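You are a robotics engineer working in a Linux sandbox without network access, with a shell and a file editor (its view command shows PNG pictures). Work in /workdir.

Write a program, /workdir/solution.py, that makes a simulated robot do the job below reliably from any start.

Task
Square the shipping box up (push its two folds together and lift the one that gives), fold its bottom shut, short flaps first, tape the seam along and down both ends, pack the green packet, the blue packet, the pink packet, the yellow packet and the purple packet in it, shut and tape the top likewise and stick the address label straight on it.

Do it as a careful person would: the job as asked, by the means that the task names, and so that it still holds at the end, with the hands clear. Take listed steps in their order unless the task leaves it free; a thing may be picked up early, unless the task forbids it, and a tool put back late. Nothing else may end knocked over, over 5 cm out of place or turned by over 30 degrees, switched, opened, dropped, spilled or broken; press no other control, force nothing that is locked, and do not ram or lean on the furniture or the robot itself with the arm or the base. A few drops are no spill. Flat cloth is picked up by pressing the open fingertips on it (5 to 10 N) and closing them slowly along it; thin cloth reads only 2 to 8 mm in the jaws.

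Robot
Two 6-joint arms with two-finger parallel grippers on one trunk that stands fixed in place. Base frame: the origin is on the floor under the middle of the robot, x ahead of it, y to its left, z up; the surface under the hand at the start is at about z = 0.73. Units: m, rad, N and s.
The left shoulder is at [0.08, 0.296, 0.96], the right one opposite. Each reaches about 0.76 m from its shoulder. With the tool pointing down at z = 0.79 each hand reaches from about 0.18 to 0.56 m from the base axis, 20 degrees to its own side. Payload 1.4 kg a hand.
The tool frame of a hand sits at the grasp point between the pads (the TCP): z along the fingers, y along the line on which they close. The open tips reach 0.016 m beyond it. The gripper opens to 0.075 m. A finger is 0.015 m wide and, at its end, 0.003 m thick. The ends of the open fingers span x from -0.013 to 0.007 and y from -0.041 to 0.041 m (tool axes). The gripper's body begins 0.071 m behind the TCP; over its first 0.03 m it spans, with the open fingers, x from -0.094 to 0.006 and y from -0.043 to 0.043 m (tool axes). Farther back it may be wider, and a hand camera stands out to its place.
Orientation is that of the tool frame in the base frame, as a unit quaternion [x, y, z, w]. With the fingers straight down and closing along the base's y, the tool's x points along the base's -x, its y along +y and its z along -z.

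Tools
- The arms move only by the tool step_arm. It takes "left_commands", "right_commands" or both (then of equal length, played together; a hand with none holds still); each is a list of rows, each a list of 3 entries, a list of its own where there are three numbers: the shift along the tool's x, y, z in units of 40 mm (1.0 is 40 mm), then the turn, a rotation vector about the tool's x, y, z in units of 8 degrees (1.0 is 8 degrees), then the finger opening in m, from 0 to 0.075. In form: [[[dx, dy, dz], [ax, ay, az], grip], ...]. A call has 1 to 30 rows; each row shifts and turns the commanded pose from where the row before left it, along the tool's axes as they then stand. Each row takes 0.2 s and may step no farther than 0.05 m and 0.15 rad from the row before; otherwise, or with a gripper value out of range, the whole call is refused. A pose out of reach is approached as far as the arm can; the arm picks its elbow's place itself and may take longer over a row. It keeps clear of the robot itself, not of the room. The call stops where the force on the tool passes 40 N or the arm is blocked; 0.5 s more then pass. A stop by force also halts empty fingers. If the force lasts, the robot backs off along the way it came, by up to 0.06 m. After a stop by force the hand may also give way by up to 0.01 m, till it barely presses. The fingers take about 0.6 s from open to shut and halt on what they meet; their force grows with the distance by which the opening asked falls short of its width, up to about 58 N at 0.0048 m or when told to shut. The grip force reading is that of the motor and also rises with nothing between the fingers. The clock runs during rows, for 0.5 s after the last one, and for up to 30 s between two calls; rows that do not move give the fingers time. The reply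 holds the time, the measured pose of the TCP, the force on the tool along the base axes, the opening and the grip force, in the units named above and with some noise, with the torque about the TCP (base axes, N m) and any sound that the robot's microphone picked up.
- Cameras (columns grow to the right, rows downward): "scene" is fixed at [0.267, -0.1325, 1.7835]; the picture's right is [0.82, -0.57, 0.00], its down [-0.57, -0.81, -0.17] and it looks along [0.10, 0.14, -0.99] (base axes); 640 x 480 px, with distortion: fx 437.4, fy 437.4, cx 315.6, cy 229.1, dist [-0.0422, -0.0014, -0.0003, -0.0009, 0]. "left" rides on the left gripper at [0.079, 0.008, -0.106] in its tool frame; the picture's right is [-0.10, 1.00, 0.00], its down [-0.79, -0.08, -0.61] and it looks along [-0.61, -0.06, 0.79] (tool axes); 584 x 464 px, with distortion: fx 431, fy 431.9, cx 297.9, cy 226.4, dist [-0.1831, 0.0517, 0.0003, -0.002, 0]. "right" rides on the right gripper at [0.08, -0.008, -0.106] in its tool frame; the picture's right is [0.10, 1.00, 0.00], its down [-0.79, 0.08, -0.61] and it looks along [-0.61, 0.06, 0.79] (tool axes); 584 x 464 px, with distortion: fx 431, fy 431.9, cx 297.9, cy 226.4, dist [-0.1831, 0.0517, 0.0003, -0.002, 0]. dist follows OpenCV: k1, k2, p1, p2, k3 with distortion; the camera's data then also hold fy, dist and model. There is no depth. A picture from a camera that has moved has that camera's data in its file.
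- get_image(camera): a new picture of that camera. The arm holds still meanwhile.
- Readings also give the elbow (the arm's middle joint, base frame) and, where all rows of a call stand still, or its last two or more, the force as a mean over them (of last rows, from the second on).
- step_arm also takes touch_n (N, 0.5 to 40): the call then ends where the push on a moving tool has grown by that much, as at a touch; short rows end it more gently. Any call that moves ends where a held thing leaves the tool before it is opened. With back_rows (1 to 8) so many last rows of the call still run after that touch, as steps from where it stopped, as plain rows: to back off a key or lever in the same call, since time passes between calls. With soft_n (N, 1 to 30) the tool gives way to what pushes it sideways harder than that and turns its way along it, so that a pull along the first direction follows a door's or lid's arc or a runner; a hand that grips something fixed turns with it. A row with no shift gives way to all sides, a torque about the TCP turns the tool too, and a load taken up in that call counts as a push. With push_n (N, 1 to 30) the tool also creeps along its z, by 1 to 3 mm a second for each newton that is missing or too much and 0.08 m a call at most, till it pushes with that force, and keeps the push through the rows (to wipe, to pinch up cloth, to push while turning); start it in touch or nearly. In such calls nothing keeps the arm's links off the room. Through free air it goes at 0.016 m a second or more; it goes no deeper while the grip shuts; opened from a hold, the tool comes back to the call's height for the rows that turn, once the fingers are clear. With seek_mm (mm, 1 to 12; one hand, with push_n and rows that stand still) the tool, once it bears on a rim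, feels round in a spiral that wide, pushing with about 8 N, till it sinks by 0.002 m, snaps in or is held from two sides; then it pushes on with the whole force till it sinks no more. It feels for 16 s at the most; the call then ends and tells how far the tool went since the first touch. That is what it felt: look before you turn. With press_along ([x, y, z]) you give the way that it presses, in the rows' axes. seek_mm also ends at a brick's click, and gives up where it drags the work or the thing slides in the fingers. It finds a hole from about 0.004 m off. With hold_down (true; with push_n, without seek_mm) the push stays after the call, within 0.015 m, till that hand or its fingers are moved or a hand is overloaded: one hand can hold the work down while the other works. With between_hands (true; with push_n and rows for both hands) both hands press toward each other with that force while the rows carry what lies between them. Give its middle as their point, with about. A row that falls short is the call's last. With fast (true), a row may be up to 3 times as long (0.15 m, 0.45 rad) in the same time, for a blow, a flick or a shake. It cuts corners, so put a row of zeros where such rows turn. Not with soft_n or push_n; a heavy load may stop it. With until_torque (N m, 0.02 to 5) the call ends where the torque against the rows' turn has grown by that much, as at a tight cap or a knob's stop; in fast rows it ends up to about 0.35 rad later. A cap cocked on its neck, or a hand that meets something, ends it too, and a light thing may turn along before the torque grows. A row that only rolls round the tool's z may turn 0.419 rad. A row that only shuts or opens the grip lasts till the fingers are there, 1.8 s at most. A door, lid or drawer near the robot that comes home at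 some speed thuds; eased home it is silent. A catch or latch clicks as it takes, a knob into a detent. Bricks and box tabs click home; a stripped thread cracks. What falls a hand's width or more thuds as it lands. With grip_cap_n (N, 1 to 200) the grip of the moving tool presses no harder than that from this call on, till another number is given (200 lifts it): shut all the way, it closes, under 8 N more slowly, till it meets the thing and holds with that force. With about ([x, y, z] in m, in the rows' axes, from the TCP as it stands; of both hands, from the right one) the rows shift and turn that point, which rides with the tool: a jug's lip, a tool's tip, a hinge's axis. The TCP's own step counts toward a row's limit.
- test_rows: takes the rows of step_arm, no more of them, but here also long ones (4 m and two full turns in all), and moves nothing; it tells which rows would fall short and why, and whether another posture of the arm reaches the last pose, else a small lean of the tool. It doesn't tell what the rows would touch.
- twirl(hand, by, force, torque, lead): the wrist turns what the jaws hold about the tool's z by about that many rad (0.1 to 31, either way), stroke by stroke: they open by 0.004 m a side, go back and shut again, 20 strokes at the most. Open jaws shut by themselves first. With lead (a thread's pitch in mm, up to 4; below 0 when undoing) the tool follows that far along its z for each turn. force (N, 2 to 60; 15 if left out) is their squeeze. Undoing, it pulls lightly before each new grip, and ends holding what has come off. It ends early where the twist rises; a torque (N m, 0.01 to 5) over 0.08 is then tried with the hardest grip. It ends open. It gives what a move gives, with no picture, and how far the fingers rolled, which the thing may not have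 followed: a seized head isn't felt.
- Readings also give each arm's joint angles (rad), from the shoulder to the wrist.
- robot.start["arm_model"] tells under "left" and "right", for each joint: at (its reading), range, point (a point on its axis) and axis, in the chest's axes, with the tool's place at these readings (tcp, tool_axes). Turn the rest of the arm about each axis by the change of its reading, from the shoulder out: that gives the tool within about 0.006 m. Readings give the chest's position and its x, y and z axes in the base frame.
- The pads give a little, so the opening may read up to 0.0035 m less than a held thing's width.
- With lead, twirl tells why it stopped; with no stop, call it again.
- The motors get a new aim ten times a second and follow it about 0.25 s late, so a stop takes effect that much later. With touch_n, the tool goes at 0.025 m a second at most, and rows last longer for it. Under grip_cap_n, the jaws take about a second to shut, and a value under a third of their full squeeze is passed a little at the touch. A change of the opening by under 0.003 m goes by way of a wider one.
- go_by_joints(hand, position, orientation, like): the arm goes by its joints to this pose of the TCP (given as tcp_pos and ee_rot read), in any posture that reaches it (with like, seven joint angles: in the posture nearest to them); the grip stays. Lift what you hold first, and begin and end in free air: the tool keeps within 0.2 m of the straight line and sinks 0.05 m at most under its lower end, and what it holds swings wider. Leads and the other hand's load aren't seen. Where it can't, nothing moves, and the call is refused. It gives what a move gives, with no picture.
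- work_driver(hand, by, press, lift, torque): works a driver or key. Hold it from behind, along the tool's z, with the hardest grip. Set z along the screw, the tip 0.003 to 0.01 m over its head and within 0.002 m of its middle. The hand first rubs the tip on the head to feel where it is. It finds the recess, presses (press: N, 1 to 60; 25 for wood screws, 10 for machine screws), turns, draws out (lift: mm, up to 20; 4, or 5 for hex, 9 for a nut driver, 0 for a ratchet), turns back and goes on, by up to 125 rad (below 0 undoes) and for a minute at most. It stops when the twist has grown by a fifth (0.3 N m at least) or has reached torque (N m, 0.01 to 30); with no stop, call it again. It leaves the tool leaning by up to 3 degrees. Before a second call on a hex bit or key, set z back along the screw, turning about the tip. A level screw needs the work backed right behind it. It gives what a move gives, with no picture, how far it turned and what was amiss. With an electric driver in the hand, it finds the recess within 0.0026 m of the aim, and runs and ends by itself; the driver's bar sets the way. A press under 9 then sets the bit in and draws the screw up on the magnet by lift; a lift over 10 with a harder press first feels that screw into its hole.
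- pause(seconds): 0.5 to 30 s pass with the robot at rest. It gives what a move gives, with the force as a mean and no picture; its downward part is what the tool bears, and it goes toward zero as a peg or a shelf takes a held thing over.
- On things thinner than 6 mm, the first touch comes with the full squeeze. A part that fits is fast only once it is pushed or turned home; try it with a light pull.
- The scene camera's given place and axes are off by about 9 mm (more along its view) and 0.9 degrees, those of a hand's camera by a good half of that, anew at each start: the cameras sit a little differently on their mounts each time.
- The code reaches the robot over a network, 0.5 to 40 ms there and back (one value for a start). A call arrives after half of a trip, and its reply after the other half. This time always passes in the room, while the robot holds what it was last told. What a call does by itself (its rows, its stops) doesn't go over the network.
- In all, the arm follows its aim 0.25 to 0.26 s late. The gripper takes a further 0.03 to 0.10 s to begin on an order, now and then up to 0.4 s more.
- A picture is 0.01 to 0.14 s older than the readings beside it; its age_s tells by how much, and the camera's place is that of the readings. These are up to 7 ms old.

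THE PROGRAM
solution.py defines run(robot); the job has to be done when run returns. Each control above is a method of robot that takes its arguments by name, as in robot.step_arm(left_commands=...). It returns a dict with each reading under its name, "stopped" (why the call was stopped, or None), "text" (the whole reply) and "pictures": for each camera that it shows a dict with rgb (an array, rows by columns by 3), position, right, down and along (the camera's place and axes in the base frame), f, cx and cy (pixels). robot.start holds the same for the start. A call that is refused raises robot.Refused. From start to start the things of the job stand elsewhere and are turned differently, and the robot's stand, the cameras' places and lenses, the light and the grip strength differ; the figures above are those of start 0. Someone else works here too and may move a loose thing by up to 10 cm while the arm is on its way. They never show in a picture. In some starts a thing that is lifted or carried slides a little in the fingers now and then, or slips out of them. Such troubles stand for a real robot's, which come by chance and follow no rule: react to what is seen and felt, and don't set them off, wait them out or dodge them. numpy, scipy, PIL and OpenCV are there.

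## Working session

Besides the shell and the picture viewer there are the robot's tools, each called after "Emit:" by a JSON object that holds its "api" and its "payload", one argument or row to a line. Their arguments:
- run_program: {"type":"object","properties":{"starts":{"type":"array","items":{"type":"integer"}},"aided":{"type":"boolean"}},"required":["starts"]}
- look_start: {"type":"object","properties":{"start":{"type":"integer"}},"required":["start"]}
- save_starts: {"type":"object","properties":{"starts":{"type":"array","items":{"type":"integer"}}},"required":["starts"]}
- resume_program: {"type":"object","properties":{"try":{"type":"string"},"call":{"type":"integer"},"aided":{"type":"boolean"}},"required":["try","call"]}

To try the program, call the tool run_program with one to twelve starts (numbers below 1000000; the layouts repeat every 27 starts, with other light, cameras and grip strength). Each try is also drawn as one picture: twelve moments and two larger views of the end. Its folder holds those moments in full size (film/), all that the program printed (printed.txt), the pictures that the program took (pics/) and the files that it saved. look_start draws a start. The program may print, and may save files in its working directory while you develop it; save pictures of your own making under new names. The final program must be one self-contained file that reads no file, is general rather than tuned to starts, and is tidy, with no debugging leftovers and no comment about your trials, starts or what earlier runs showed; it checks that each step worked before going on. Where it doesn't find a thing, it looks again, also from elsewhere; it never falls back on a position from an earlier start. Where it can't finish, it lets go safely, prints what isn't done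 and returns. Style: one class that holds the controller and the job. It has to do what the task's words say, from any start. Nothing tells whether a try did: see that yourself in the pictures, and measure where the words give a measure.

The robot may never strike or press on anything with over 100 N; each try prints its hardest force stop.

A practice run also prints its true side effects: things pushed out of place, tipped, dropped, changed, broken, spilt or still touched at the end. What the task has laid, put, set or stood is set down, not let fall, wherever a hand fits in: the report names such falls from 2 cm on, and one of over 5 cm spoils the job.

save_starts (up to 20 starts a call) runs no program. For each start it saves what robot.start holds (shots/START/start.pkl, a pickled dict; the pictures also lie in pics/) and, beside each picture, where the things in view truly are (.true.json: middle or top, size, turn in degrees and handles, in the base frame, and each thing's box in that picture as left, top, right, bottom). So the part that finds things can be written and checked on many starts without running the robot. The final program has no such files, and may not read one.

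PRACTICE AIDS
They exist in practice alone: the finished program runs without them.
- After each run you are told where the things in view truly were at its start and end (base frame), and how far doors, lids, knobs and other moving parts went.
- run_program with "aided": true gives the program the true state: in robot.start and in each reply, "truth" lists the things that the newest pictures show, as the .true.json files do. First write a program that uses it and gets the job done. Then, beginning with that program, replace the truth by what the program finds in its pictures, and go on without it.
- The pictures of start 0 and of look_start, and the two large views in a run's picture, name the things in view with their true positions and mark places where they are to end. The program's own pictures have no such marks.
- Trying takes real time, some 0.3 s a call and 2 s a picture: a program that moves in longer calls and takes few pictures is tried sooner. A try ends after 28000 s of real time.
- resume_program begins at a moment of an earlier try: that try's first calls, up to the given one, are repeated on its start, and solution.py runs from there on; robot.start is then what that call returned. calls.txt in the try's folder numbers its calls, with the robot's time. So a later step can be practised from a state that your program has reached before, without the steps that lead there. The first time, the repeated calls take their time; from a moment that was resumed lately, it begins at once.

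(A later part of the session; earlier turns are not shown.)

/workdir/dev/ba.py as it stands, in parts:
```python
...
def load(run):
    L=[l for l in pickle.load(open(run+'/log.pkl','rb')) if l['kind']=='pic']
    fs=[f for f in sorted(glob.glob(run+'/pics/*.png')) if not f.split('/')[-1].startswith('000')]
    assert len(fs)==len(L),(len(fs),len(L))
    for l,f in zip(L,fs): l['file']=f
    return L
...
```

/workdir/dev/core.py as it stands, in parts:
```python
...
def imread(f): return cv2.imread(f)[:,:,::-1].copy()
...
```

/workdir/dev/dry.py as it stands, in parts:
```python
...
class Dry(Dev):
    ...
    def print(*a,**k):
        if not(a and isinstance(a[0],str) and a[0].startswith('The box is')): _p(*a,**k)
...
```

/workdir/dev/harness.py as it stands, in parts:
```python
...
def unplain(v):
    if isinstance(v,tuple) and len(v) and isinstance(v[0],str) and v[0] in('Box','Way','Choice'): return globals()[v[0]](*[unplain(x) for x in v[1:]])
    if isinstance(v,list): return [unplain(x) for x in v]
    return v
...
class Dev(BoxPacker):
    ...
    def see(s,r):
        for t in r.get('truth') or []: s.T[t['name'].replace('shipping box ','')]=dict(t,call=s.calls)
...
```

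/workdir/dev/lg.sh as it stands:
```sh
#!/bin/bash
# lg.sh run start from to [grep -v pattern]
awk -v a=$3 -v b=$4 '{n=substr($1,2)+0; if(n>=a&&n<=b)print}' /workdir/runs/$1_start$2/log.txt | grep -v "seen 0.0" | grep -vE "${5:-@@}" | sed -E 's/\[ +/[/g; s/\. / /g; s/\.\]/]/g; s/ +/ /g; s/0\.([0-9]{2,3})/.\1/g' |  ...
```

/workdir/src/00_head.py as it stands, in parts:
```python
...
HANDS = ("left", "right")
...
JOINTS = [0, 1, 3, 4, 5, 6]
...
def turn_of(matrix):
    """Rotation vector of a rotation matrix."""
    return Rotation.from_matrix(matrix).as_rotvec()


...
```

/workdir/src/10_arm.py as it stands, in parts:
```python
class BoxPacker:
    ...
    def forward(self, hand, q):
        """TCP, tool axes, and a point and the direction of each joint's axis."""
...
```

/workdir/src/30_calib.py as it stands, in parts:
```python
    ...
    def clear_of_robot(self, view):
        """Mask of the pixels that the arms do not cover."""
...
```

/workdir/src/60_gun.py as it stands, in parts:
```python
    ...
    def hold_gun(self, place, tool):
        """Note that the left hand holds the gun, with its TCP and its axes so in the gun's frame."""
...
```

```bash
cd /workdir && dev/lg.sh 054 0 41 175 "travel|see (label|purple|pink|yellow|green|blue)| T |lay_gun|take_gun [0-9]" | head -90
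```

```text
#41 see box 1 .01 SURE merit 2.92 seen 1.00 off [1 -1 0] err [1 -2 1] rot[-1 -0 -0] skew 2/2
#41 APPROACH take_gun gun left 1.00 [20 .48 0 -30 ]
#44 see gun 2 .01 SURE merit 2.47 seen .46 off [-3 3 0] err [-2 3 0] 2
#44 see box 1 .01 SURE merit 2.91 seen 1.00 off [0 -0 0] err [1 -2 -1] rot[0 -0 -0] skew 2/2
#44 SETBACK not where it was: gun confirm < approach < approach < take_gun < stow_gun < lay_out < square < stand_on_top
#45 recover 81.5 |l [.379 .488 .819] e[-3 0 -4] 0.4d F[-0 -0 2] g58.1/0 |r [.269 -.402 1.077] e[-2 -1 -0] 0.3d F[0 0 -0] g75.0/0 
#46 recover 82.6 |l [.374 .487 .864] e[-0 1 -3] 0.3d F[-1 -0 2] g58.1/0 
#49 see box 1 .01 SURE merit 2.91 seen 1.00 off [-0 -0 0] err [1 -2 1] rot[-1 -0 -0] skew 2/2
#49 APPROACH take_gun gun left 1.00 [20 .48 0 -30 ]
#52 see gun 2 .01 SURE merit 2.19 seen .50 off [-0 0 0] err [-2 3 0] 2
#52 see box 1 .01 SURE merit 2.94 seen 1.00 off [0 0 0] err [1 -2 -1] rot[0 -0 -0] skew 2/2
#61 APPROACH slide_flat box left 1.00 [-.03 -.04 15 0 0 ] right 1.00 [-.03 -.28 15 20 0 ]
#64 see box 1 .01 SURE merit 2.82 seen .46 off [-0 2 0] err [0 1 -1] rot[-0 0 0] skew 2/2
#65 slide_flat 116.0 |l [.375 .315 .761] e[-1 -2 -1] 0.1d F[-0 0 -0] g0.1/45 |r [.393 .075 .76 ] e[-3 2 -2] 0.5d F[0 -0 0] g0.0/45 
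#66 slide_flat 117.1 |l [.373 .315 .756] e[-3 -2 2] 0.2d F[1 0 -7] g0.1/45 |r [.392 .074 .759] e[-3 1 6] 0.4d F[1 1 -5] g0.0/44 
#67 slide_flat 119.8 |l [.355 .378 .757] e[7 -7 3] 2.9d F[-1 2 -4] g0.1/45 |r [.339 .135 .759] e[14 -7 6] 2.9d F[-2 2 -6] g0.0/45 
#68 slide_flat 120.9 |l [.351 .383 .786] e[2 -2 1] 1.1d F[0 1 0] g0.1/45 |r [.329 .14 .782] e[3 -2 -2] 0.9d F[-1 0 1] g0.0/44 
#69 see box 1 .01 SURE merit 2.87 seen .53 off [19 -11 0] err [0 -1 -1] rot[-0 0 -0] skew 2/2
#69 see gun 1 .01 SURE merit 2.09 seen .32 off [2 -5 0] 
#72 see box 1 .01 SURE merit 2.83 seen 1.00 off [0 -0 0] err [0 -1 -1] rot[0 -0 -0] skew 2/2
#72 APPROACH open_box box left 1.50 right -.05 
#72 SETBACK there is no room to get at the box approach < approach < open_box < square < stand_on_top
#73 recover 132.9 |l [.256 .402 1.07 ] e[2 -2 -0] 0.1d F[-0 -0 0] g20.1/0 |r [.272 -0.4 1.077] e[-2 -0 0] 0.2d F[1 -0 -1] g20.2/0 
#76 see box 1 .01 SURE merit 2.82 seen 1.00 off [0 0 0] err [0 -1 -1] rot[0 -0 -0] skew 2/2
#76 APPROACH take_gun gun left 1.00 [18.02 .43 .03 -19.43]
#79 see gun 2 .01 SURE merit 2.40 seen .76 off [0 2 0] err [1 -3 0] 0
#79 see box 1 .01 SURE merit 2.84 seen 1.00 off [-0 -0 0] err [0 -1 1] rot[-1 0 -0] skew 2/2
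#79 SETBACK not where it was: gun confirm < approach < approach < take_gun < stow_gun < lay_out < square < stand_on_top
#80 recover 144.7 |l [.422 .629 .822] e[1 -5 -4] 0.6d F[-1 0 1] g58.1/0 |r [.272 -.399 1.073] e[0 -1 -2] 0.6d F[-0 0 0] g28.0/0 
#81 recover 145.8 |l [.415 .636 .868] e[1 -1 -2] 0.2d F[-0 -0 1] g58.1/0 
#84 see box 1 .01 SURE merit 2.82 seen 1.00 off [-0 -0 0] err [0 -1 -1] rot[0 -0 -0] skew 2/2
#84 APPROACH take_gun gun left 1.00 [8.23 0.4 .01 -28.43]
#87 see gun 2 .01 SURE merit 2.12 seen .77 off [1 2 0] err [2 -1 0] 1
#87 see box 1 .01 SURE merit 2.82 seen 1.00 off [0 0 0] err [0 -1 1] rot[-1 0 -0] skew 2/2
#96 APPROACH slide_flat box left 1.00 [-.03 -.04 15 0 0 ] right 1.00 [-.03 -.28 15 20 0 ]
#99 see box 1 .01 SURE merit 2.96 seen .47 off [-0 1 0] err [0 -1 -1] rot[0 0 -0] skew 2/2
#100 slide_flat 183.2 |l [.359 .371 .76 ] e[-3 -2 -2] 0.3d F[-0 0 1] g0.1/39 |r [.345 .127 .761] e[-3 -1 -1] 0.3d F[-0 -0 0] g0.0/44 
#101 slide_flat 184.3 |l [.358 .371 .755] e[-4 -2 2] 0.6d F[1 0 -7] g0.1/39 |r [.345 .126 .758] e[-2 -3 6] 0.5d F[1 2 -6] g0.0/45 
#102 slide_flat 186.1 |l [.356 .422 .756] e[4 -9 3] 2.5d F[-0 2 -6] g0.1/39 |r [.355 .176 .759] e[3 -11 7] 1.9d F[0 4 -7] g0.0/44 
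#103 slide_flat 187.2 |l [.355 .428 .786] e[3 -4 1] 1.0d F[-0 1 0] g0.1/38 |r [.355 .183 .778] e[2 -4 -6] 0.5d F[-1 -0 1] g0.0/45 
#104 see box 1 .01 SURE merit 2.85 seen .48 off [6 -10 0] err [0 -1 -1] rot[-0 0 -0] skew 2/2
#107 see box 1 .01 SURE merit 2.88 seen 1.00 off [-0 -0 0] err [0 -1 -1] rot[0 -0 -0] skew 2/2
#107 see gun 1 .01 SURE merit 2.43 seen .45 off [-2 -6 0] 
#107 APPROACH open_box box left 1.50 right .27 
#110 see box 1 .01 SURE merit 2.90 seen .95 off [-0 -1 0] err [0 -3 -1] rot[-0 -0 -0] skew 2/2
#111 pop_open 208.6 |l [.391 .48 .745] e[-2 -0 -0] 0.2d F[-0 -0 -2] g0.1/38 |r [.377 .027 .745] e[-8 -6 1] 2.0d F[1 2 -3] g0.0/45 
#112 pop_open 210.9 |l [.395 .469 .746] e[3 -2 1] 0.5d F[-0 -5 0] g0.1/39 |r [.384 .044 .754] e[-1 2 3] 0.4d F[0 5 -0] g0.0/44 
#113 pop_open 212.3 |l [.394 .467 .772] e[1 -4 -2] 0.5d F[-1 -6 2] g0.1/38 |r [.382 .043 .774] e[-3 1 -2] 0.3d F[-1 5 2] g0.0/45 
#114 pop_open 213.4 |l [.393 .465 .776] e[1 -6 1] 1.1d F[-0 -11 1] g0.1/38 |r [.381 .044 .776] e[-3 2 -1] 0.3d F[-0 10 2] g0.0/45 
#115 pop_open 216.2 |l [.395 .471 .774] e[3 -0 -1] 2.1d F[-0 -22 4] g0.1/38 |r [.376 .042 .774] e[-9 0 -3] 1.9d F[-1 21 5] g0.0/44 stopped in row 9 (right hand): the arm was blocked; the commanded pose is now t
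#115 SETBACK stopped in row 9 (right hand): the arm was blocked; the commanded pose is now the measured one send < move < move_both < pop_open < open_box < square < stand_on_top
#116 recover 218.0 |l [.391 .464 .778] e[-4 -7 4] 2.7d F[0 1 -3] g20.2/0 |r [.381 .047 .778] e[5 5 4] 2.0d F[-0 -0 -2] g20.0/0 
#117 recover 219.1 |l [.385 .476 .819] e[-7 -6 3] 3.8d F[0 1 -3] g20.2/0 
#118 recover 220.2 |r [.37 .034 .817] e[3 2 3] 2.4d F[0 0 -4] g20.0/0 
#123 see box 1 .01 SURE merit 2.89 seen 1.00 off [-3 1 0] err [0 -2 -0] rot[-0 -0 0] skew 2/2
#123 see box 1 .01 SURE merit 2.87 seen 1.00 off [1 1 0] err [0 -2 -0] rot[-0 -0 0] skew 2/2
#123 see box 1 .01 SURE merit 2.76 seen 1.00 off [0 -11 -39] err [0 -2 0] rot[-0 -0 0] skew 2/2
#123 see box 1 .01 SURE merit 2.68 seen 1.00 off [1 8 -61] err [0 -2 1] rot[-0 -0 -0] skew 3/2
#123 see box 1 .01 no merit 1.10 seen .98 off [-39 -5 -1] err [-40 -27 75] rot[-0 -0 1] skew 67/2
#123 see box 1 .01 SURE merit 2.05 seen 1.00 off [1 -40 -4] err [1 -43 72] rot[-0 -0 -1] skew 117/2
#123 see box 1 .01 SURE merit 1.73 seen 1.00 off [3 21 -0] err [2 -10 82] rot[-0 -0 -1] skew 87/2
#123 APPROACH slide_flat box left 1.00 [-.03 -.04 15 0 0 ] right 1.00 [-.03 -.28 15 20 0 ]
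#126 see box 1 .01 SURE merit 2.91 seen .46 off [-0 0 0] err [-0 -1 -0] rot[-0 0 -0] skew 2/2
#127 slide_flat 244.9 |l [.357 .423 .761] e[-2 0 -2] 0.5d F[0 -0 0] g0.2/45 |r [.353 .177 .762] e[-1 -2 1] 0.2d F[-0 0 -1] g0.0/44 
#128 slide_flat 246.2 |l [.356 .423 .756] e[-3 0 2] 0.5d F[1 -0 -6] g0.2/45 |r [.352 .176 .759] e[-2 -2 6] 0.4d F[0 2 -6] g0.0/45 
#129 slide_flat 247.7 |l [.356 .392 .757] e[5 10 3] 2.9d F[0 -2 -4] g0.2/45 |r [.333 .147 .76 ] e[8 8 7] 3.4d F[-1 -2 -3] g0.0/44 
#130 slide_flat 248.8 |l [.353 .385 .786] e[2 3 2] 0.8d F[0 -1 0] g0.2/45 |r [.325 .135 .782] e[-0 -3 -2] 0.5d F[-0 -1 1] g0.0/44 
#131 see box 1 .01 SURE merit 2.90 seen .50 off [2 2 0] err [0 -1 -0] rot[-0 0 -0] skew 2/2
#131 see gun 1 .01 no merit 1.83 seen .29 off [-0 8 0] 
#134 see box 1 .01 SURE merit 2.66 seen 1.00 off [0 -0 0] err [0 -2 -0] rot[-0 0 -0] skew 2/2
#134 APPROACH open_box box left 1.50 right .79 
#137 see box 1 .01 SURE merit 2.65 seen .96 off [-0 -1 0] err [0 -2 -0] rot[-0 -0 0] skew 2/2
#138 pop_open 271.0 |l [.387 .439 .745] e[-2 -0 0] 0.2d F[-0 -0 -2] g0.2/45 |r [.333 -.011 .744] e[-9 -6 -0] 1.8d F[2 4 -6] g0.0/45 
#139 pop_open 273.3 |l [.388 .43 .746] e[-0 -0 1] 0.5d F[-1 -5 -1] g0.2/44 |r [.345 .007 .752] e[2 4 3] 0.5d F[1 5 -0] g0.0/44 
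#140 pop_open 274.7 |l [.388 .427 .774] e[0 -4 -1] 0.7d F[-1 -6 2] g0.2/45 |r [.343 .006 .776] e[0 3 0] 0.3d F[-0 5 2] g0.0/44 
#141 pop_open 275.8 |l [.386 .424 .777] e[-2 -7 2] 1.6d F[-1 -11 1] g0.2/45 |r [.344 .008 .778] e[1 5 2] 0.7d F[0 10 2] g0.0/44 
#142 pop_open 278.6 |l [.39 .432 .777] e[2 2 2] 2.4d F[-2 -22 3] g0.2/44 |r [.34 .002 .776] e[-3 -1 1] 1.3d F[2 22 2] g0.0/45 stopped in row 9 (right hand): the arm was blocked; the commanded pose is now the me
#142 SETBACK stopped in row 9 (right hand): the arm was blocked; the commanded pose is now the measured one send < move < move_both < pop_open < open_box < square < stand_on_top
#143 recover 280.4 |l [.386 .424 .782] e[-4 -8 5] 3.0d F[0 1 -3] g20.1/0 |r [.343 .007 .779] e[2 4 3] 1.7d F[0 -0 -2] g20.1/0 
#144 recover 281.5 |l [.382 .434 .823] e[-6 -9 3] 4.0d F[0 2 -2] g20.1/0 
#145 recover 282.6 |r [.332 -.002 .821] e[2 5 4] 2.7d F[-0 -2 -2] g20.1/0 
#149 STEP 2 putting the gun back t=290 cpu=75
#150 see box 1 .01 SURE merit 2.63 seen 1.00 off [-1 -0 0] err [0 -1 -1] rot[0 -0 -0] skew 2/2
#150 see box 1 .01 SURE merit 2.64 seen 1.00 off [3 -0 0] err [0 -1 -1] rot[0 -0 -0] skew 2/2
#150 see box 1 .01 SURE merit 2.58 seen 1.00 off [2 -12 -39] err [0 -2 0] rot[0 -0 -0] skew 3/2
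#150 see box 1 .01 no merit 1.82 seen .96 off [-24 49 10] err [-27 40 71] rot[0 -0 1] skew 62/2
#150 see box 1 .01 no merit 1.16 seen .94 off [-31 -13 -2] err [-35 -34 74] rot[0 -0 1] skew 66/2
#150 see box 1 .01 no merit 1.70 seen .96 off [-31 -35 -7] err [-33 -36 70] rot[0 -0 1] skew 120/2
#150 see box 1 .01 no merit 1.53 seen .94 off [-31 23 -0] err [-35 -7 81] rot[0 -0 1] skew 90/2
#151 see box 1 .01 SURE merit 2.66 seen 1.00 off [-1 -0 0] err [0 -2 -1] rot[0 -0 -0] skew 2/2
```

View /workdir/runs/054_start0/film.png

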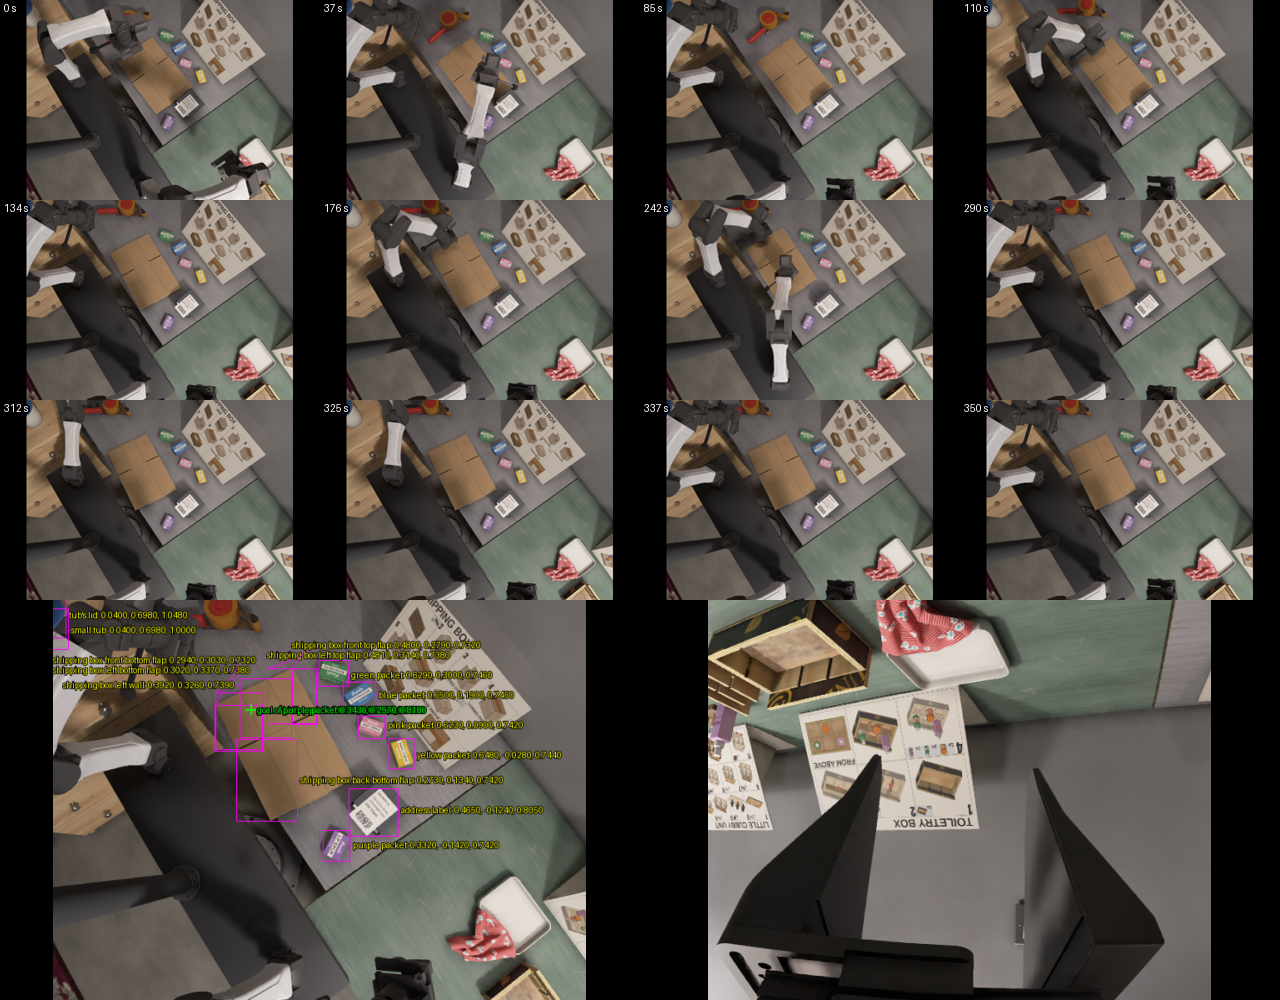

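```bash
cd /workdir && for s in 0 9 14 17 22; do echo == $s; dev/lg.sh 054 $s 41 145 | grep -A1 -E "pop_open [0-9]|open_box [0-9]" | grep -v "^--" | sed -E 's/g0.[0-9]\/[0-9]+//g; s/T box \[[^]]*\]/T/' | cut -c1-170; done
```

```text
== 0
#111 pop_open 208.6 |l [.391 .48 .745] e[-2 -0 -0] 0.2d F[-0 -0 -2]  |r [.377 .027 .745] e[-8 -6 1] 2.0d F[1 2 -3]  
#111 T d[-0 1 1] rot[0 -0 0] skew 2 0 -0 0 0
#112 pop_open 210.9 |l [.395 .469 .746] e[3 -2 1] 0.5d F[-0 -5 0]  |r [.384 .044 .754] e[-1 2 3] 0.4d F[0 5 -0]  
#112 T d[0 0 0] rot[0 0 -0] skew 2 0 -0 0 0
#113 pop_open 212.3 |l [.394 .467 .772] e[1 -4 -2] 0.5d F[-1 -6 2]  |r [.382 .043 .774] e[-3 1 -2] 0.3d F[-1 5 2]  
#113 T d[-2 -2 23] rot[1 1 -0] skew 2 0 -0 0 0
#114 pop_open 213.4 |l [.393 .465 .776] e[1 -6 1] 1.1d F[-0 -11 1]  |r [.381 .044 .776] e[-3 2 -1] 0.3d F[-0 10 2]  
#114 T d[-2 -2 25] rot[2 1 -0] skew 2 0 -0 0 0
#115 pop_open 216.2 |l [.395 .471 .774] e[3 -0 -1] 2.1d F[-0 -22 4]  |r [.376 .042 .774] e[-9 0 -3] 1.9d F[-1 21 5]  stopped in row 9 (right hand): the arm was blocked; t
#115 T d[-3 2 0] rot[0 0 -1] skew 2 0 0 0 0
#138 pop_open 271.0 |l [.387 .439 .745] e[-2 -0 0] 0.2d F[-0 -0 -2]  |r [.333 -.011 .744] e[-9 -6 -0] 1.8d F[2 4 -6]  
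#138 T d[-0 1 0] rot[0 -0 0] skew 2 0 0 0 0
#139 pop_open 273.3 |l [.388 .43 .746] e[-0 -0 1] 0.5d F[-1 -5 -1]  |r [.345 .007 .752] e[2 4 3] 0.5d F[1 5 -0]  
#139 T d[0 2 0] rot[0 -0 -0] skew 2 0 0 0 0
#140 pop_open 274.7 |l [.388 .427 .774] e[0 -4 -1] 0.7d F[-1 -6 2]  |r [.343 .006 .776] e[0 3 0] 0.3d F[-0 5 2]  
#140 T d[-0 -0 25] rot[5 3 -0] skew 11 0 0 0 0
#141 pop_open 275.8 |l [.386 .424 .777] e[-2 -7 2] 1.6d F[-1 -11 1]  |r [.344 .008 .778] e[1 5 2] 0.7d F[0 10 2]  
#141 T d[-1 -1 27] rot[7 -1 0] skew 17 0 0 0 0
#142 pop_open 278.6 |l [.39 .432 .777] e[2 2 2] 2.4d F[-2 -22 3]  |r [.34 .002 .776] e[-3 -1 1] 1.3d F[2 22 2]  stopped in row 9 (right hand): the arm was blocked; the co
#142 T d[-1 1 0] rot[-0 0 -0] skew 2 0 0 0 0
== 9
#76 pop_open 140.6 |l [.397 .412 .745] e[-1 0 -1] 0.3d F[-0 -0 -2]  |r [.382 -.04 .744] e[-10 -4 -0] 2.1d F[2 2 -4]  
#76 T d[0 1 1] rot[0 0 -0] skew 2 0 0 0 0
#77 pop_open 142.9 |l [.397 .401 .746] e[-1 -2 2] 0.7d F[-0 -5 -1]  |r [.393 -.022 .752] e[1 4 3] 0.6d F[1 5 -1]  
#77 T d[0 2 0] rot[0 0 -0] skew 2 0 0 0 0
#78 pop_open 144.3 |l [.398 .399 .774] e[0 -4 -0] 0.7d F[-0 -6 1]  |r [.392 -.023 .776] e[0 3 0] 0.3d F[-1 5 2]  
#78 T d[1 0 24] rot[1 10 -1] skew 2 0 0 0 0
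#79 pop_open 145.4 |l [.398 .397 .775] e[-0 -6 1] 1.1d F[-0 -11 1]  |r [.392 -.022 .776] e[-0 4 0] 0.5d F[-1 10 2]  
#79 T d[1 0 25] rot[1 10 -1] skew 2 0 0 0 0
#80 pop_open 147.8 |l [.396 .391 .782] e[-2 -11 7] 2.6d F[0 -23 0]  |r [.394 -.017 .783] e[2 10 8] 1.9d F[-1 23 2]  
#80 T d[-0 -0 32] rot[9 0 0] skew 20 0 -0 0 0
#81 pop_open 150.7 |l [.386 .382 .805] e[-12 1 -1] 2.5d F[2 -13 -1]  |r [.408 -.004 .839] e[15 17 23] 6.1d F[-1 8 -1]  
#81 T d[3 3 72] rot[14 0 4] skew 47 0 -0 0 0
#82 open_box 154.2 |l [.398 .27 .874] e[1 -1 -3] 0.5d F[-0 -3 3]  |r [.395 .084 .913] e[1 -4 0] 0.8d F[0 6 -2]  
#82 T d[2 -12 146] rot[33 -1 0] skew 135 0 -0 0 0
#83 open_box 162.7 
#83 T d[2 -11 146] rot[33 -0 -0] skew 135 0 -0 0 0
#84 open_box 166.3 |l [.399 .342 .769] e[1 1 -1] 0.2d F[-0 0 1]  |r [.394 .02 .955] e[1 1 -1] 0.3d F[-0 -1 1]  
#84 T d[-1 -16 82] rot[-0 -0 -0] skew 92 0 -0 0 0
== 14
#68 pop_open 131.3 |l [.369 .414 .744] e[-4 0 -2] 0.3d F[0 -1 -2]  |r [.393 -.036 .744] e[-10 -3 -1] 2.1d F[2 2 -3]  
#68 T d[1 2 1] rot[0 0 -0] skew 2 0 0 0 0
#69 pop_open 133.8 |l [.373 .404 .745] e[-1 -1 1] 0.3d F[1 -5 -1]  |r [0.4 -.021 .75 ] e[-2 2 1] 0.5d F[0 5 0]  
#69 T d[1 -0 0] rot[0 0 -0] skew 2 0 0 0 0
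#70 pop_open 135.2 |l [.376 .402 .772] e[2 -3 -2] 0.5d F[-0 -6 2]  |r [.399 -.022 .773] e[-3 2 -2] 0.8d F[-1 5 3]  
#70 T d[2 -1 22] rot[1 3 -1] skew 2 0 0 0 0
#71 pop_open 136.3 |l [.377 .401 .775] e[3 -4 1] 0.7d F[0 -10 2]  |r [.398 -.02 .774] e[-4 4 -1] 0.8d F[-1 10 3]  
#71 T d[2 -2 23] rot[4 3 -1] skew 10 0 0 0 0
#72 pop_open 138.7 |l [.377 .396 .78 ] e[3 -9 7] 1.8d F[2 -23 1]  |r [.397 -.015 .778] e[-5 9 3] 1.1d F[-3 24 4]  
#72 T d[2 -2 27] rot[7 1 -1] skew 17 0 0 0 0
#73 pop_open 141.6 |l [.371 .387 .804] e[-5 5 -1] 1.3d F[2 -13 -0]  |r [.408 -.008 .829] e[6 10 13] 3.4d F[-2 8 1]  
#73 T d[4 -1 67] rot[14 1 2] skew 42 0 0 0 0
#74 open_box 145.0 |l [.383 .271 .876] e[-1 -0 -0] 0.6d F[0 -4 1]  |r [.397 .082 .916] e[2 -7 3] 1.0d F[-0 6 -3]  
#74 T d[6 -16 148] rot[34 4 0] skew 135 0 0 0 0
#75 open_box 153.5 
#75 T d[6 -15 148] rot[34 4 0] skew 135 0 0 0 0
#76 open_box 157.0 |l [.378 .342 .77 ] e[-1 1 -0] 0.3d F[0 0 0]  |r [.398 .02 .957] e[-1 1 0] 0.2d F[-1 -1 1]  
#76 T d[1 -18 82] rot[0 0 -0] skew 92 0 0 0 0
== 17
#68 pop_open 129.4 |l [.402 .414 .745] e[-2 -1 0] 0.4d F[-0 -0 -3]  |r [.37 -.037 .744] e[-10 -5 -0] 2.1d F[2 3 -5]  
#68 T d[0 2 0] rot[0 -0 -0] skew 2 0 0 0 0
#69 pop_open 131.7 |l [.404 .404 .748] e[-0 -2 2] 0.6d F[-1 -5 -1]  |r [.38 -.02 .752] e[-0 3 2] 0.6d F[1 5 -1]  
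#69 T d[0 2 0] rot[0 0 -0] skew 2 0 0 0 0
#70 pop_open 133.1 |l [.403 .401 .773] e[-1 -5 -3] 1.0d F[-1 -6 2]  |r [.38 -.021 .776] e[-0 2 0] 0.1d F[0 6 1]  
#70 T d[-0 -0 23] rot[1 10 -0] skew 2 0 0 0 0
#71 pop_open 134.2 |l [.403 0.4 .775] e[-1 -6 -0] 1.2d F[-1 -11 1]  |r [.38 -.02 .777] e[-0 3 1] 0.4d F[0 11 2]  
#71 T d[0 -0 25] rot[1 10 -0] skew 2 0 0 0 0
#72 pop_open 136.6 |l [.401 .394 .781] e[-3 -12 5] 2.4d F[-1 -22 1]  |r [.383 -.014 .783] e[2 9 8] 1.8d F[0 22 2]  
#72 T d[-0 0 29] rot[8 -0 0] skew 19 0 -0 0 0
#73 pop_open 139.5 |l [.388 .381 .805] e[-15 -3 -1] 3.2d F[1 -12 1]  |r [.412 .01 .861] e[31 28 45] 11.5d F[-2 7 -3]  
#73 T d[10 7 83] rot[14 0 8] skew 56 0 -0 0 0
#74 open_box 142.9 |l [.396 .269 .873] e[-1 -2 -4] 0.4d F[-1 -3 3]  |r [.387 .083 .915] e[0 -6 1] 1.0d F[1 6 -3]  
#74 T d[1 -15 145] rot[33 -0 0] skew 135 0 -0 0 0
#75 open_box 151.4 
#75 T d[1 -14 145] rot[33 -1 -0] skew 135 0 -0 0 0
#76 open_box 155.0 |l [.399 .341 .768] e[-2 -0 -2] 0.6d F[-0 1 1]  |r [.383 .02 .957] e[0 -0 0] 0.3d F[0 -0 1]  
#76 T d[-4 -18 82] rot[-0 -0 -0] skew 92 0 -0 0 0
== 22
#68 pop_open 130.4 |l [.41 .406 .744] e[-3 -0 -1] 0.3d F[0 -0 -2]  |r [.396 -.045 .745] e[-10 -3 1] 2.1d F[2 3 -6]  
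#68 T d[1 2 1] rot[0 0 -0] skew 2 0 0 0 0
#69 pop_open 132.8 |l [.411 .397 .745] e[-2 0 1] 0.5d F[0 -6 -1]  |r [.406 -.029 .754] e[-0 3 3] 0.7d F[1 5 -1]  
#69 T d[1 2 0] rot[0 -0 -0] skew 2 0 0 0 0
#70 pop_open 134.1 |l [.415 .394 .772] e[2 -3 -2] 0.4d F[-1 -6 2]  |r [.406 -.03 .777] e[-0 3 0] 0.2d F[-1 5 2]  
#70 T d[3 0 23] rot[1 10 -1] skew 2 0 0 0 0
#71 pop_open 135.2 |l [.416 .394 .775] e[3 -3 1] 0.5d F[-0 -11 1]  |r [.405 -.029 .778] e[-1 4 1] 0.3d F[-1 10 2]  
#71 T d[3 0 25] rot[1 10 -1] skew 2 0 0 0 0
#72 pop_open 137.6 |l [.414 .387 .78 ] e[1 -10 6] 1.6d F[-0 -23 1]  |r [.405 -.024 .782] e[-2 9 5] 1.3d F[-1 23 3]  
#72 T d[2 -1 28] rot[8 -0 -1] skew 18 0 0 0 0
#73 pop_open 140.5 |l [.406 .38 .804] e[-7 4 -1] 1.6d F[1 -13 -0]  |r [.415 -.017 .829] e[8 10 13] 3.4d F[-2 8 2]  
#73 T d[3 1 66] rot[14 0 2] skew 42 0 0 0 0
#74 open_box 143.7 |l [.412 .269 .873] e[0 -2 -4] 0.6d F[-1 -2 3]  |r [.409 .081 .917] e[1 -8 4] 0.8d F[1 7 -4]  
#74 T d[3 -8 146] rot[33 1 -1] skew 135 0 0 0 0
#75 open_box 152.2 
#75 T d[3 -8 146] rot[33 0 -1] skew 135 0 0 0 0
#76 open_box 155.7 |l [.413 .34 .77 ] e[0 -0 -0] 0.2d F[-0 1 1]  |r [.407 .019 .955] e[-1 -0 -2] 0.4d F[-0 -1 1]  
#76 T d[-3 -20 82] rot[0 0 0] skew 92 0 0 0 0
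```

```bash
cd /workdir && cat > dev/recs.py <<'E'
import sys,glob,pickle,os
os.environ['OMP_NUM_THREADS']=os.environ['OPENBLAS_NUM_THREADS']='1'
exec(compile(''.join(open(f).read() for f in sorted(glob.glob('/workdir/src/*.py')))+open('/workdir/dev/harness.py').read(),'sol','exec'))
DRY=True
class Stub:
    Refused=ValueError
    start=pickle.load(open('/workdir/shots/0/start.pkl','rb'))
def records(R): return pickle.load(open(R+'/rec.pkl','rb'))
def at(R,n,rec=None):
    "a Dev as it stood after call n of a run"
    rec=[r for r in rec or records(R) if r['n']<=n]; cwd=os.getcwd(); os.chdir('/tmp'); d=Dev(Stub()); os.chdir(cwd); d.out=sys.stdout
    S=pickle.load(open(R+'/ck_end.pkl','rb')); S.update(rec[-1]['snap'])
    d.__dict__.update({k:unplain(v) for k,v in S.items() if k not in d.SKIP}); d.state=[x for x in rec if 'left_tcp_pos' in x['reply']][-1]['reply']
    d.cargo={h:np.zeros((0,5)) for h in HANDS}
    if d.holding['left']=='gun': d.hold_gun(*d.gun_hold)
    for r in rec[-3:]: d.calls=r['n']; d.see(r['reply'])
    return d
def view(R,n,d,rec=None):
    r=[r for r in rec or records(R) if r['n']==n][0]; v=dict(r['view']); v['rgb']=np.ascontiguousarray(cv2.imread('%s/v%04d_%s.png'%(R,n,v['name']))[:,:,::-1]); v['clear']=d.clear_of_robot(v); return v
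E
cat > /tmp/a.py <<'E'
exec(open('/workdir/dev/recs.py').read())
out=[]
for R in sorted(glob.glob('/workdir/runs/054_*')):
    rec=records(R); d=at(R,50,rec)
    for i,r in enumerate(rec):
        if r['name']!='step_arm' or r['n']<41: continue
        for h in HANDS:
            if h+'_commands' not in r['kw']: continue
            q=np.array(r['reply'][h+'_joint angles'])[JOINTS]; a=r['snap']['aim'][h]; p,Rm=d.forward(h,q)[:2]; pa,Ra=d.forward(h,a)[:2]
            out.append((np.linalg.norm(p-pa),np.linalg.norm(turn_of(Rm.T@Ra)),R[-8:],r['n'],h,len(r['kw'][h+'_commands']),(a-q).round(2),r['reply']['stopped']))
for o in sorted(out,key=lambda o:-o[0])[:22]: print('%.3f %.2f'%o[:2],*o[2:7],(o[7] or '')[:40])
E
python3 /tmp/a.py
```

```text
0.157 0.53 4_start0 115 right 9 [ 0.08 -0.04 -0.09 -0.33 -0.25  0.09] stopped in row 9 (right hand): the arm w
0.153 0.53 4_start0 142 right 9 [ 0.06 -0.04 -0.09 -0.35 -0.22  0.09] stopped in row 9 (right hand): the arm w
0.137 0.48 _start17 72 right 9 [ 0.09 -0.04 -0.08 -0.27 -0.25  0.08] 
0.136 0.48 _start22 72 right 9 [ 0.1  -0.03 -0.07 -0.25 -0.29  0.09] 
0.135 0.47 4_start9 80 right 9 [ 0.1  -0.03 -0.07 -0.25 -0.28  0.09] 
0.134 0.48 _start14 72 right 9 [ 0.11 -0.03 -0.06 -0.24 -0.31  0.1 ] 
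0.120 0.52 4_start0 115 left 9 [ 0.08  0.02  0.05  0.31 -0.31  0.1 ] stopped in row 9 (right hand): the arm w
0.119 0.53 4_start0 142 left 9 [ 0.08  0.03  0.05  0.31 -0.31  0.1 ] stopped in row 9 (right hand): the arm w
0.110 0.46 _start22 72 left 9 [ 0.1   0.02  0.04  0.24 -0.32  0.09] 
0.109 0.45 _start17 72 left 9 [ 0.1   0.02  0.04  0.25 -0.3   0.09] 
0.108 0.45 4_start9 80 left 9 [ 0.1   0.02  0.05  0.22 -0.31  0.09] 
0.107 0.46 _start14 72 left 9 [ 0.09  0.02  0.05  0.23 -0.32  0.09] 
0.084 0.26 4_start0 114 right 3 [ 0.04 -0.03 -0.06 -0.14 -0.11  0.04] 
0.082 0.27 4_start0 141 right 3 [ 0.03 -0.03 -0.05 -0.16 -0.1   0.04] 
0.080 0.26 _start14 128 right 16 [ 0.    0.1   0.04  0.1   0.11 -0.  ] 
0.077 0.26 _start14 149 right 13 [ 0.    0.06  0.04  0.15  0.07 -0.  ] 
0.077 0.26 _start14 162 right 13 [ 0.    0.05  0.06  0.13  0.07 -0.  ] 
0.077 0.25 _start14 175 right 13 [0.01 0.05 0.07 0.12 0.07 0.  ] 
0.077 0.24 _start14 115 right 13 [0.01 0.06 0.07 0.11 0.04 0.  ] 
0.076 0.25 _start22 145 right 13 [ 0.    0.06  0.06  0.12  0.07 -0.  ] 
0.076 0.25 _start22 114 right 13 [ 0.    0.07  0.05  0.12  0.08 -0.  ] 
0.076 0.25 _start14 188 right 13 [ 0.    0.06  0.05  0.13  0.06 -0.  ] 
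```

```bash
cd /workdir && for s in 14 9 22; do echo == $s; dev/lg.sh 054 $s 95 200 | grep -A1 -E "take_gun [0-9]|tape_seam [0-9]|SETB|stopped" | grep -v "^--" | sed -E 's/T box \[[^]]*\]/T/; s/heard: //; s/rip, /r/g' | cut -c1-175 | head -40; done
```

```text
== 14
#120 take_gun 324.3 |l [.423 .63 .754] e[-2 0 -1] 0.4d F[0 -0 -0] g50.6/0 
#120 T d[5 4 -2] rot[0 -1 1] skew 90 92 90 90 90
#121 take_gun 326.0 |l [.424 .63 .753] e[-2 1 -2] 0.4d F[0 -0 -0] g21.8/52 
#121 T d[5 4 -2] rot[0 -1 1] skew 90 92 90 90 90
#122 take_gun 327.5 |l [.423 .634 .799] e[-2 2 -4] 0.5d F[-0 -0 1] g21.8/52 
#122 T d[5 4 -2] rot[0 -1 1] skew 90 92 90 90 90 gun slip [1 -3 0]
#125 tape_seam 341.1 |l [.247 .008 1.062] e[3 3 0] 1.1d F[8 -2 -1] g21.8/52 rip
#125 T d[5 4 -2] rot[0 -1 1] skew 90 92 90 90 90 gun slip [-3 -1 1] roller [-129 -0 -54]
#126 tape_seam 343.4 |l [.254 .011 1.127] e[11 5 2] 4.6d F[-0 1 -1] g21.8/52 rip
#126 T d[5 5 -2] rot[0 -1 1] skew 90 92 90 90 90 gun slip [-4 -4 -0] roller [-110 -3 13]
#127 tape_seam 345.8 |l [.306 .041 1.125] e[-4 -1 -4] 1.6d F[1 -1 -6] g21.8/52 rrip
#127 T d[5 5 -2] rot[0 -1 1] skew 90 92 90 90 90 gun slip [-5 -2 -0] roller [-68 3 8]
#128 tape_seam 349.6 |r [.441 .029 .926] e[-1 -5 -4] 0.9d F[-0 1 -13] g0.0/39 
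#128 T d[5 5 -2] rot[0 -1 1] skew 90 92 90 90 90 gun slip [-5 -1 -0] roller [-67 3 8]
#129 tape_seam 356.1 |l [.554 .173 1.096] e[-0 1 1] 0.7d F[3 -1 -4] g21.8/52 rrrrip
#129 T d[5 5 -2] rot[0 -1 1] skew 90 92 90 90 90 gun slip [-3 1 -1] roller [76 1 8]
#130 tape_seam 357.5 |l [.584 .191 1.077] e[-2 2 -3] 0.9d F[3 -1 -4] g21.8/52 
#130 T d[5 5 -2] rot[0 -1 1] skew 90 92 90 90 90 gun slip [-3 2 -1] roller [87 2 7]
#131 tape_seam 359.4 |l [.633 .216 1.063] e[5 4 -17] 4.0d F[0 -0 -2] g21.8/52 rip
#131 T d[5 5 -2] rot[0 -1 1] skew 90 92 90 90 90 gun slip [-2 1 -1] roller [151 -0 -14]
#132 tape_seam 362.7 |l [.629 .213 1.022] e[-1 -0 9] 1.5d F[-6 -2 -2] g21.8/52 rip
#132 T d[5 4 -2] rot[0 -1 1] skew 90 92 90 90 90 gun slip [-4 -3 0] roller [138 -0 -49]
#133 tape_seam 365.5 |l [.569 .181 1.061] e[2 2 6] 2.2d F[-4 -1 -4] g21.8/52 snap
#133 T d[5 4 -2] rot[0 -1 1] skew 90 92 90 90 90 gun slip [-4 -4 -0] roller [145 -3 -51]
#134 tape_seam 367.4 |l [.585 .191 1.131] e[1 2 6] 2.1d F[-0 -0 -1] g21.8/52 
#134 T d[5 4 -2] rot[0 -1 1] skew 90 92 90 90 90 gun slip [-4 -1 -2] roller [164 -1 19]
#135 tape_seam 369.3 |r [.444 .033 .954] e[1 -2 1] 0.4d F[0 1 -1] g0.0/39 
#135 T d[5 5 -2] rot[0 -1 1] skew 90 92 90 90 90 gun slip [-4 -1 -2] roller [164 -1 19]
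#136 travel 376.0 |l [.435 .633 .821] e[10 2 18] 4.3d F[-0 0 -7] g0.0/40 stopped in row 27 (left hand): the held thing left the tool; the commanded pose is now the measured on
#136 SETBACK stopped in row 27 (left hand): the held thing left the tool; the commanded pose is now the measured one send < swing < travel < lay_gun < seal
#137 recover 377.5 |l [.436 .634 .823] e[0 0 1] 0.2d F[-0 -0 -0] g19.9/0 |r [.445 .033 .953] e[1 -1 -1] 0.1d F[-0 -0 0] g20.2/0 
#150 SETBACK there is no room to get at the gun approach < approach < take_gun < seal
#151 recover 413.4 |l [.447 .175 .95 ] e[1 -0 2] 0.1d F[0 0 0] g20.2/0 |r [.441 .121 .934] e[1 5 3] 1.9d F[0 -1 -1] g62.8/0 
#163 SETBACK there is no room to get at the gun approach < approach < take_gun < seal
#164 recover 447.9 |l [.455 .179 .95 ] e[-0 2 1] 0.2d F[0 -1 -0] g19.9/0 |r [.444 .124 .933] e[2 7 4] 2.3d F[0 -1 -2] g62.8/0 
#176 SETBACK there is no room to get at the gun approach < approach < take_gun < seal
#177 recover 484.7 |l [.451 .179 .947] e[0 1 0] 0.2d F[0 -0 -0] g20.0/0 |r [.447 .122 .934] e[1 6 4] 1.5d F[0 -0 -1] g62.9/0 
#189 SETBACK there is no room to get at the gun approach < approach < take_gun < seal
#190 recover 519.5 |l [.447 .179 .95 ] e[-0 1 1] 0.1d F[1 -0 0] g20.0/0 |r [.439 .121 .934] e[-2 5 4] 1.2d F[0 -0 -1] g63.0/0 
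#195 SETBACK there is no room to get at the gun approach < approach < take_gun < return_gun
== 9
#120 take_gun 307.8 |l [.421 .631 .753] e[-1 -1 -2] 0.3d F[-0 0 -0] g49.8/0 
#120 T d[4 4 -4] rot[1 -2 -1] skew 90 91 90 90 90
#121 take_gun 309.5 |l [.421 .632 .752] e[-0 -0 -3] 0.2d F[-0 -0 0] g21.8/60 
#121 T d[4 4 -4] rot[1 -2 -1] skew 90 91 90 90 90
#122 take_gun 311.0 |l [.422 .629 .798] e[1 -2 -4] 0.4d F[-1 0 2] g21.8/60 
#122 T d[4 4 -4] rot[1 -2 -1] skew 90 91 90 90 90 gun slip [-5 5 -1]
#125 tape_seam 325.2 |l [.243 -.016 1.067] e[6 1 -2] 2.0d F[5 3 -0] g21.8/60 rip
#125 T d[4 4 -4] rot[1 -2 -1] skew 90 91 90 90 90 gun slip [-9 3 2] roller [-124 -2 -56]
#126 tape_seam 327.5 |l [.251 -.011 1.136] e[14 6 5] 5.5d F[-1 1 -1] g21.8/60 
#126 T d[4 4 -4] rot[1 -2 -1] skew 90 91 90 90 90 gun slip [-8 1 1] roller [-105 -4 16]
#127 tape_seam 329.9 |l [.303 .014 1.125] e[-2 -1 -11] 2.0d F[-1 2 -5] g21.8/60 snap, rrip
#127 T d[4 4 -4] rot[1 -2 -1] skew 90 91 90 90 90 gun slip [-10 1 1] roller [-68 4 1]
#128 tape_seam 334.2 |r [.375 -.028 .927] e[-3 -2 -5] 0.9d F[0 -0 -12] g0.0/41 
#128 T d[4 4 -4] rot[1 -2 -1] skew 90 91 90 90 90 gun slip [-10 0 1] roller [-67 4 1]
#129 tape_seam 340.8 |l [.561 .133 1.097] e[1 1 -3] 1.6d F[2 -0 -4] g21.8/60 rrrrip
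#129 T d[4 4 -4] rot[1 -2 -1] skew 90 91 90 90 90 gun slip [-8 1 -1] roller [80 -1 1]
#130 tape_seam 342.1 |l [.594 .147 1.081] e[2 -0 -4] 2.7d F[1 0 -3] g21.8/60 rip
#130 T d[4 4 -4] rot[1 -2 -1] skew 90 91 90 90 90 gun slip [-8 1 -2] roller [93 -2 2]
#131 tape_seam 343.9 |l [.638 .167 1.068] e[7 2 -17] 5.1d F[-1 0 -4] g21.8/60 rip
#131 T d[4 4 -4] rot[1 -2 -1] skew 90 91 90 90 90 gun slip [-7 -1 -2] roller [148 -3 -16]
#132 tape_seam 347.2 |l [.636 .167 1.016] e[-2 -2 -2] 0.7d F[-7 -1 -4] g21.8/60 rip
#132 T d[1 5 -4] rot[1 -2 1] skew 90 91 90 90 90 gun slip [-10 -1 1] roller [132 0 -56]
#133 tape_seam 349.9 |l [.575 .139 1.06 ] e[3 1 -1] 0.9d F[-4 -0 -3] g21.8/60 snap
#133 T d[1 5 -4] rot[1 -2 1] skew 90 91 90 90 90 gun slip [-8 -3 1] roller [141 -2 -57]
#134 tape_seam 351.9 |l [.589 .147 1.136] e[-2 1 5] 1.9d F[-1 0 -1] g21.8/60 
#134 T d[1 5 -4] rot[1 -2 1] skew 90 91 90 90 90 gun slip [-8 -0 -2] roller [160 -1 18]
#135 tape_seam 353.8 |r [.376 -.026 .956] e[-2 -1 1] 0.7d F[1 1 -1] g0.0/42 
#135 T d[1 5 -4] rot[1 -2 1] skew 90 91 90 90 90 gun slip [-8 1 -2] roller [160 -1 17]
#141 SETBACK the tape has a gap seal
#142 recover 369.4 |l [.421 .633 .816] e[0 1 -1] 0.3d F[-0 -0 -0] g58.0/0 |r [.377 -.026 .961] e[0 -1 2] 0.4d F[-0 0 -0] g19.8/0 
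#158 take_gun 413.1 |l [.423 .629 .753] e[-0 -1 -1] 0.3d F[-1 -0 0] g49.6/0 
#158 T d[4 -2 -4] rot[1 -2 1] skew 90 91 90 90 90
#159 take_gun 414.8 |l [.421 .629 .751] e[-2 -2 -4] 0.2d F[-1 -0 0] g21.7/60 
#159 T d[4 -2 -4] rot[1 -2 1] skew 90 91 90 90 90
#160 take_gun 416.3 |l [.422 .63 .797] e[-0 -2 -4] 0.5d F[-1 0 2] g21.7/60 
#160 T d[4 -2 -4] rot[1 -2 1] skew 90 91 90 90 90 gun slip [1 5 -1]
#163 tape_seam 430.4 |l [.241 -.01 1.056] e[6 2 -4] 1.7d F[5 3 0] g21.7/60 
#163 T d[4 -2 -4] rot[1 -2 1] skew 90 91 90 90 90 gun slip [-4 4 2] roller [-125 -0 -59]
#164 tape_seam 432.7 |l [.248 -.006 1.129] e[12 5 5] 4.9d F[-0 1 -1] g21.7/60 rip
#164 T d[4 -2 -4] rot[1 -2 1] skew 90 91 90 90 90 gun slip [-4 1 1] roller [-109 -5 16]
== 22
#119 take_gun 326.0 |l [.418 .631 .752] e[-2 -0 -3] 0.3d F[-0 -0 -0] g50.1/0 
#119 T d[0 5 -3] rot[1 -1 -3] skew 90 90 90 90 90
#120 take_gun 327.9 |l [.418 .632 .752] e[-1 0 -3] 0.3d F[-0 -0 0] g21.7/53 
#120 T d[0 5 -3] rot[1 -1 -3] skew 90 90 90 90 90
#121 take_gun 329.4 |l [.421 .634 .808] e[3 2 7] 1.2d F[-0 0 -2] g21.7/54 
#121 T d[0 5 -3] rot[1 -1 -3] skew 90 90 90 90 90 gun slip [-1 -1 -27]
#124 tape_seam 348.2 |l [.236 -.027 1.065] e[-0 1 -2] 1.9d F[4 6 0] g21.7/54 
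#124 T d[3 6 -3] rot[1 -1 -1] skew 90 90 90 90 90 gun slip [-7 1 -26] roller [-129 1 -56]
#125 tape_seam 350.5 |l [.247 -.019 1.128] e[11 9 -2] 4.1d F[-0 2 0] g21.7/54 
#125 T d[3 6 -3] rot[1 -1 -1] skew 90 90 90 90 90 gun slip [-6 -2 -26] roller [-110 4 8]
#126 tape_seam 352.8 |l [.296 .012 1.127] e[-3 -2 -7] 1.7d F[-0 1 -5] g21.7/54 
#126 T d[3 6 -3] rot[1 -1 -1] skew 90 90 90 90 90 gun slip [-8 -0 -26] roller [-68 3 5]
#126 SETBACK the tape doesn't take tape_seam < seal
#127 recover 354.4 |l [.294 .009 1.132] e[-2 -3 5] 1.2d F[-0 1 -1] g21.7/53 |r [.417 .102 .942] e[1 8 11] 2.9d F[-0 -1 -2] g62.7/0 
#150 take_gun 416.6 |l [.438 .627 .754] e[-0 -0 -1] 0.2d F[-0 -0 0] g50.1/0 
#150 T d[-1 7 -3] rot[1 -1 2] skew 89 90 90 90 90
#151 take_gun 418.3 |l [.438 .626 .752] e[-1 -1 -2] 0.2d F[-0 -0 1] g21.8/54 
#151 T d[-1 7 -3] rot[1 -1 2] skew 89 90 90 90 90
#152 take_gun 419.8 |l [.44 .624 .801] e[3 -0 -1] 0.3d F[-1 0 2] g21.8/54 
#152 T d[-1 7 -3] rot[1 -1 2] skew 89 90 90 90 90 gun slip [-4 -0 -2]
#156 tape_seam 440.2 |l [.234 -.022 1.066] e[0 2 2] 1.3d F[5 3 -1] g21.8/54 rip
#156 T d[-1 7 -3] rot[1 -1 2] skew 89 90 90 90 90 gun slip [-7 1 -0] roller [-131 -2 -53]
#157 tape_seam 442.5 |l [.243 -.016 1.131] e[9 7 3] 4.4d F[1 -0 -1] g21.8/54 rip
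#157 T d[-1 7 -3] rot[1 -1 2] skew 89 90 90 90 90 gun slip [-8 -3 -2] roller [-111 -0 14]
#158 tape_seam 444.9 |l [.293 .014 1.124] e[-4 -3 -8] 1.8d F[-2 3 -5] g21.8/54 rip
#158 T d[-1 7 -3] rot[1 -1 2] skew 89 90 90 90 90 gun slip [-8 -1 -1] roller [-69 3 4]
#159 tape_seam 448.9 |r [.432 .025 .928] e[1 1 -2] 0.5d F[-0 -1 -12] g0.2/37 
#159 T d[-1 7 -3] rot[1 -1 3] skew 89 90 90 90 90 gun slip [-8 -1 -2] roller [-68 3 4]
#160 tape_seam 455.5 |l [.528 .168 1.095] e[-2 -2 -2] 0.6d F[2 1 -3] g21.8/54 rrrrip
#160 T d[-1 7 -3] rot[1 -1 3] skew 89 90 90 90 90 gun slip [-7 1 -2] roller [72 1 5]
#161 tape_seam 456.9 |l [.56 .188 1.078] e[-0 -1 -4] 1.5d F[2 1 -2] g21.8/54 rip
#161 T d[-1 7 -3] rot[1 -1 3] skew 89 90 90 90 90 gun slip [-6 1 -3] roller [88 -0 5]
#162 tape_seam 458.9 |l [.605 .218 1.068] e[5 2 -14] 4.7d F[-0 0 -2] g21.8/54 rip
#162 T d[-1 7 -3] rot[1 -1 3] skew 89 90 90 90 90 gun slip [-6 1 -2] roller [150 -2 -13]
#163 tape_seam 462.2 |l [.598 .215 1.018] e[-4 -2 3] 0.8d F[-6 -2 -2] g21.8/54 snap, rip
#163 T d[-1 7 -3] rot[1 -1 3] skew 89 90 90 90 90 gun slip [-8 -2 -1] roller [132 2 -52]
#164 tape_seam 464.9 |l [.543 .178 1.057] e[1 0 -0] 0.8d F[-4 -1 -2] g21.8/54 snap
#164 T d[-1 7 -3] rot[1 -1 2] skew 89 90 90 90 90 gun slip [-7 -4 -1] roller [139 -1 -56]
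#165 tape_seam 466.9 |l [.558 .188 1.129] e[-1 -1 2] 1.6d F[-1 1 -1] g21.8/54 
#165 T d[-1 7 -3] rot[1 -1 3] skew 89 90 90 90 90 gun slip [-6 -2 -2] roller [160 -2 15]
```

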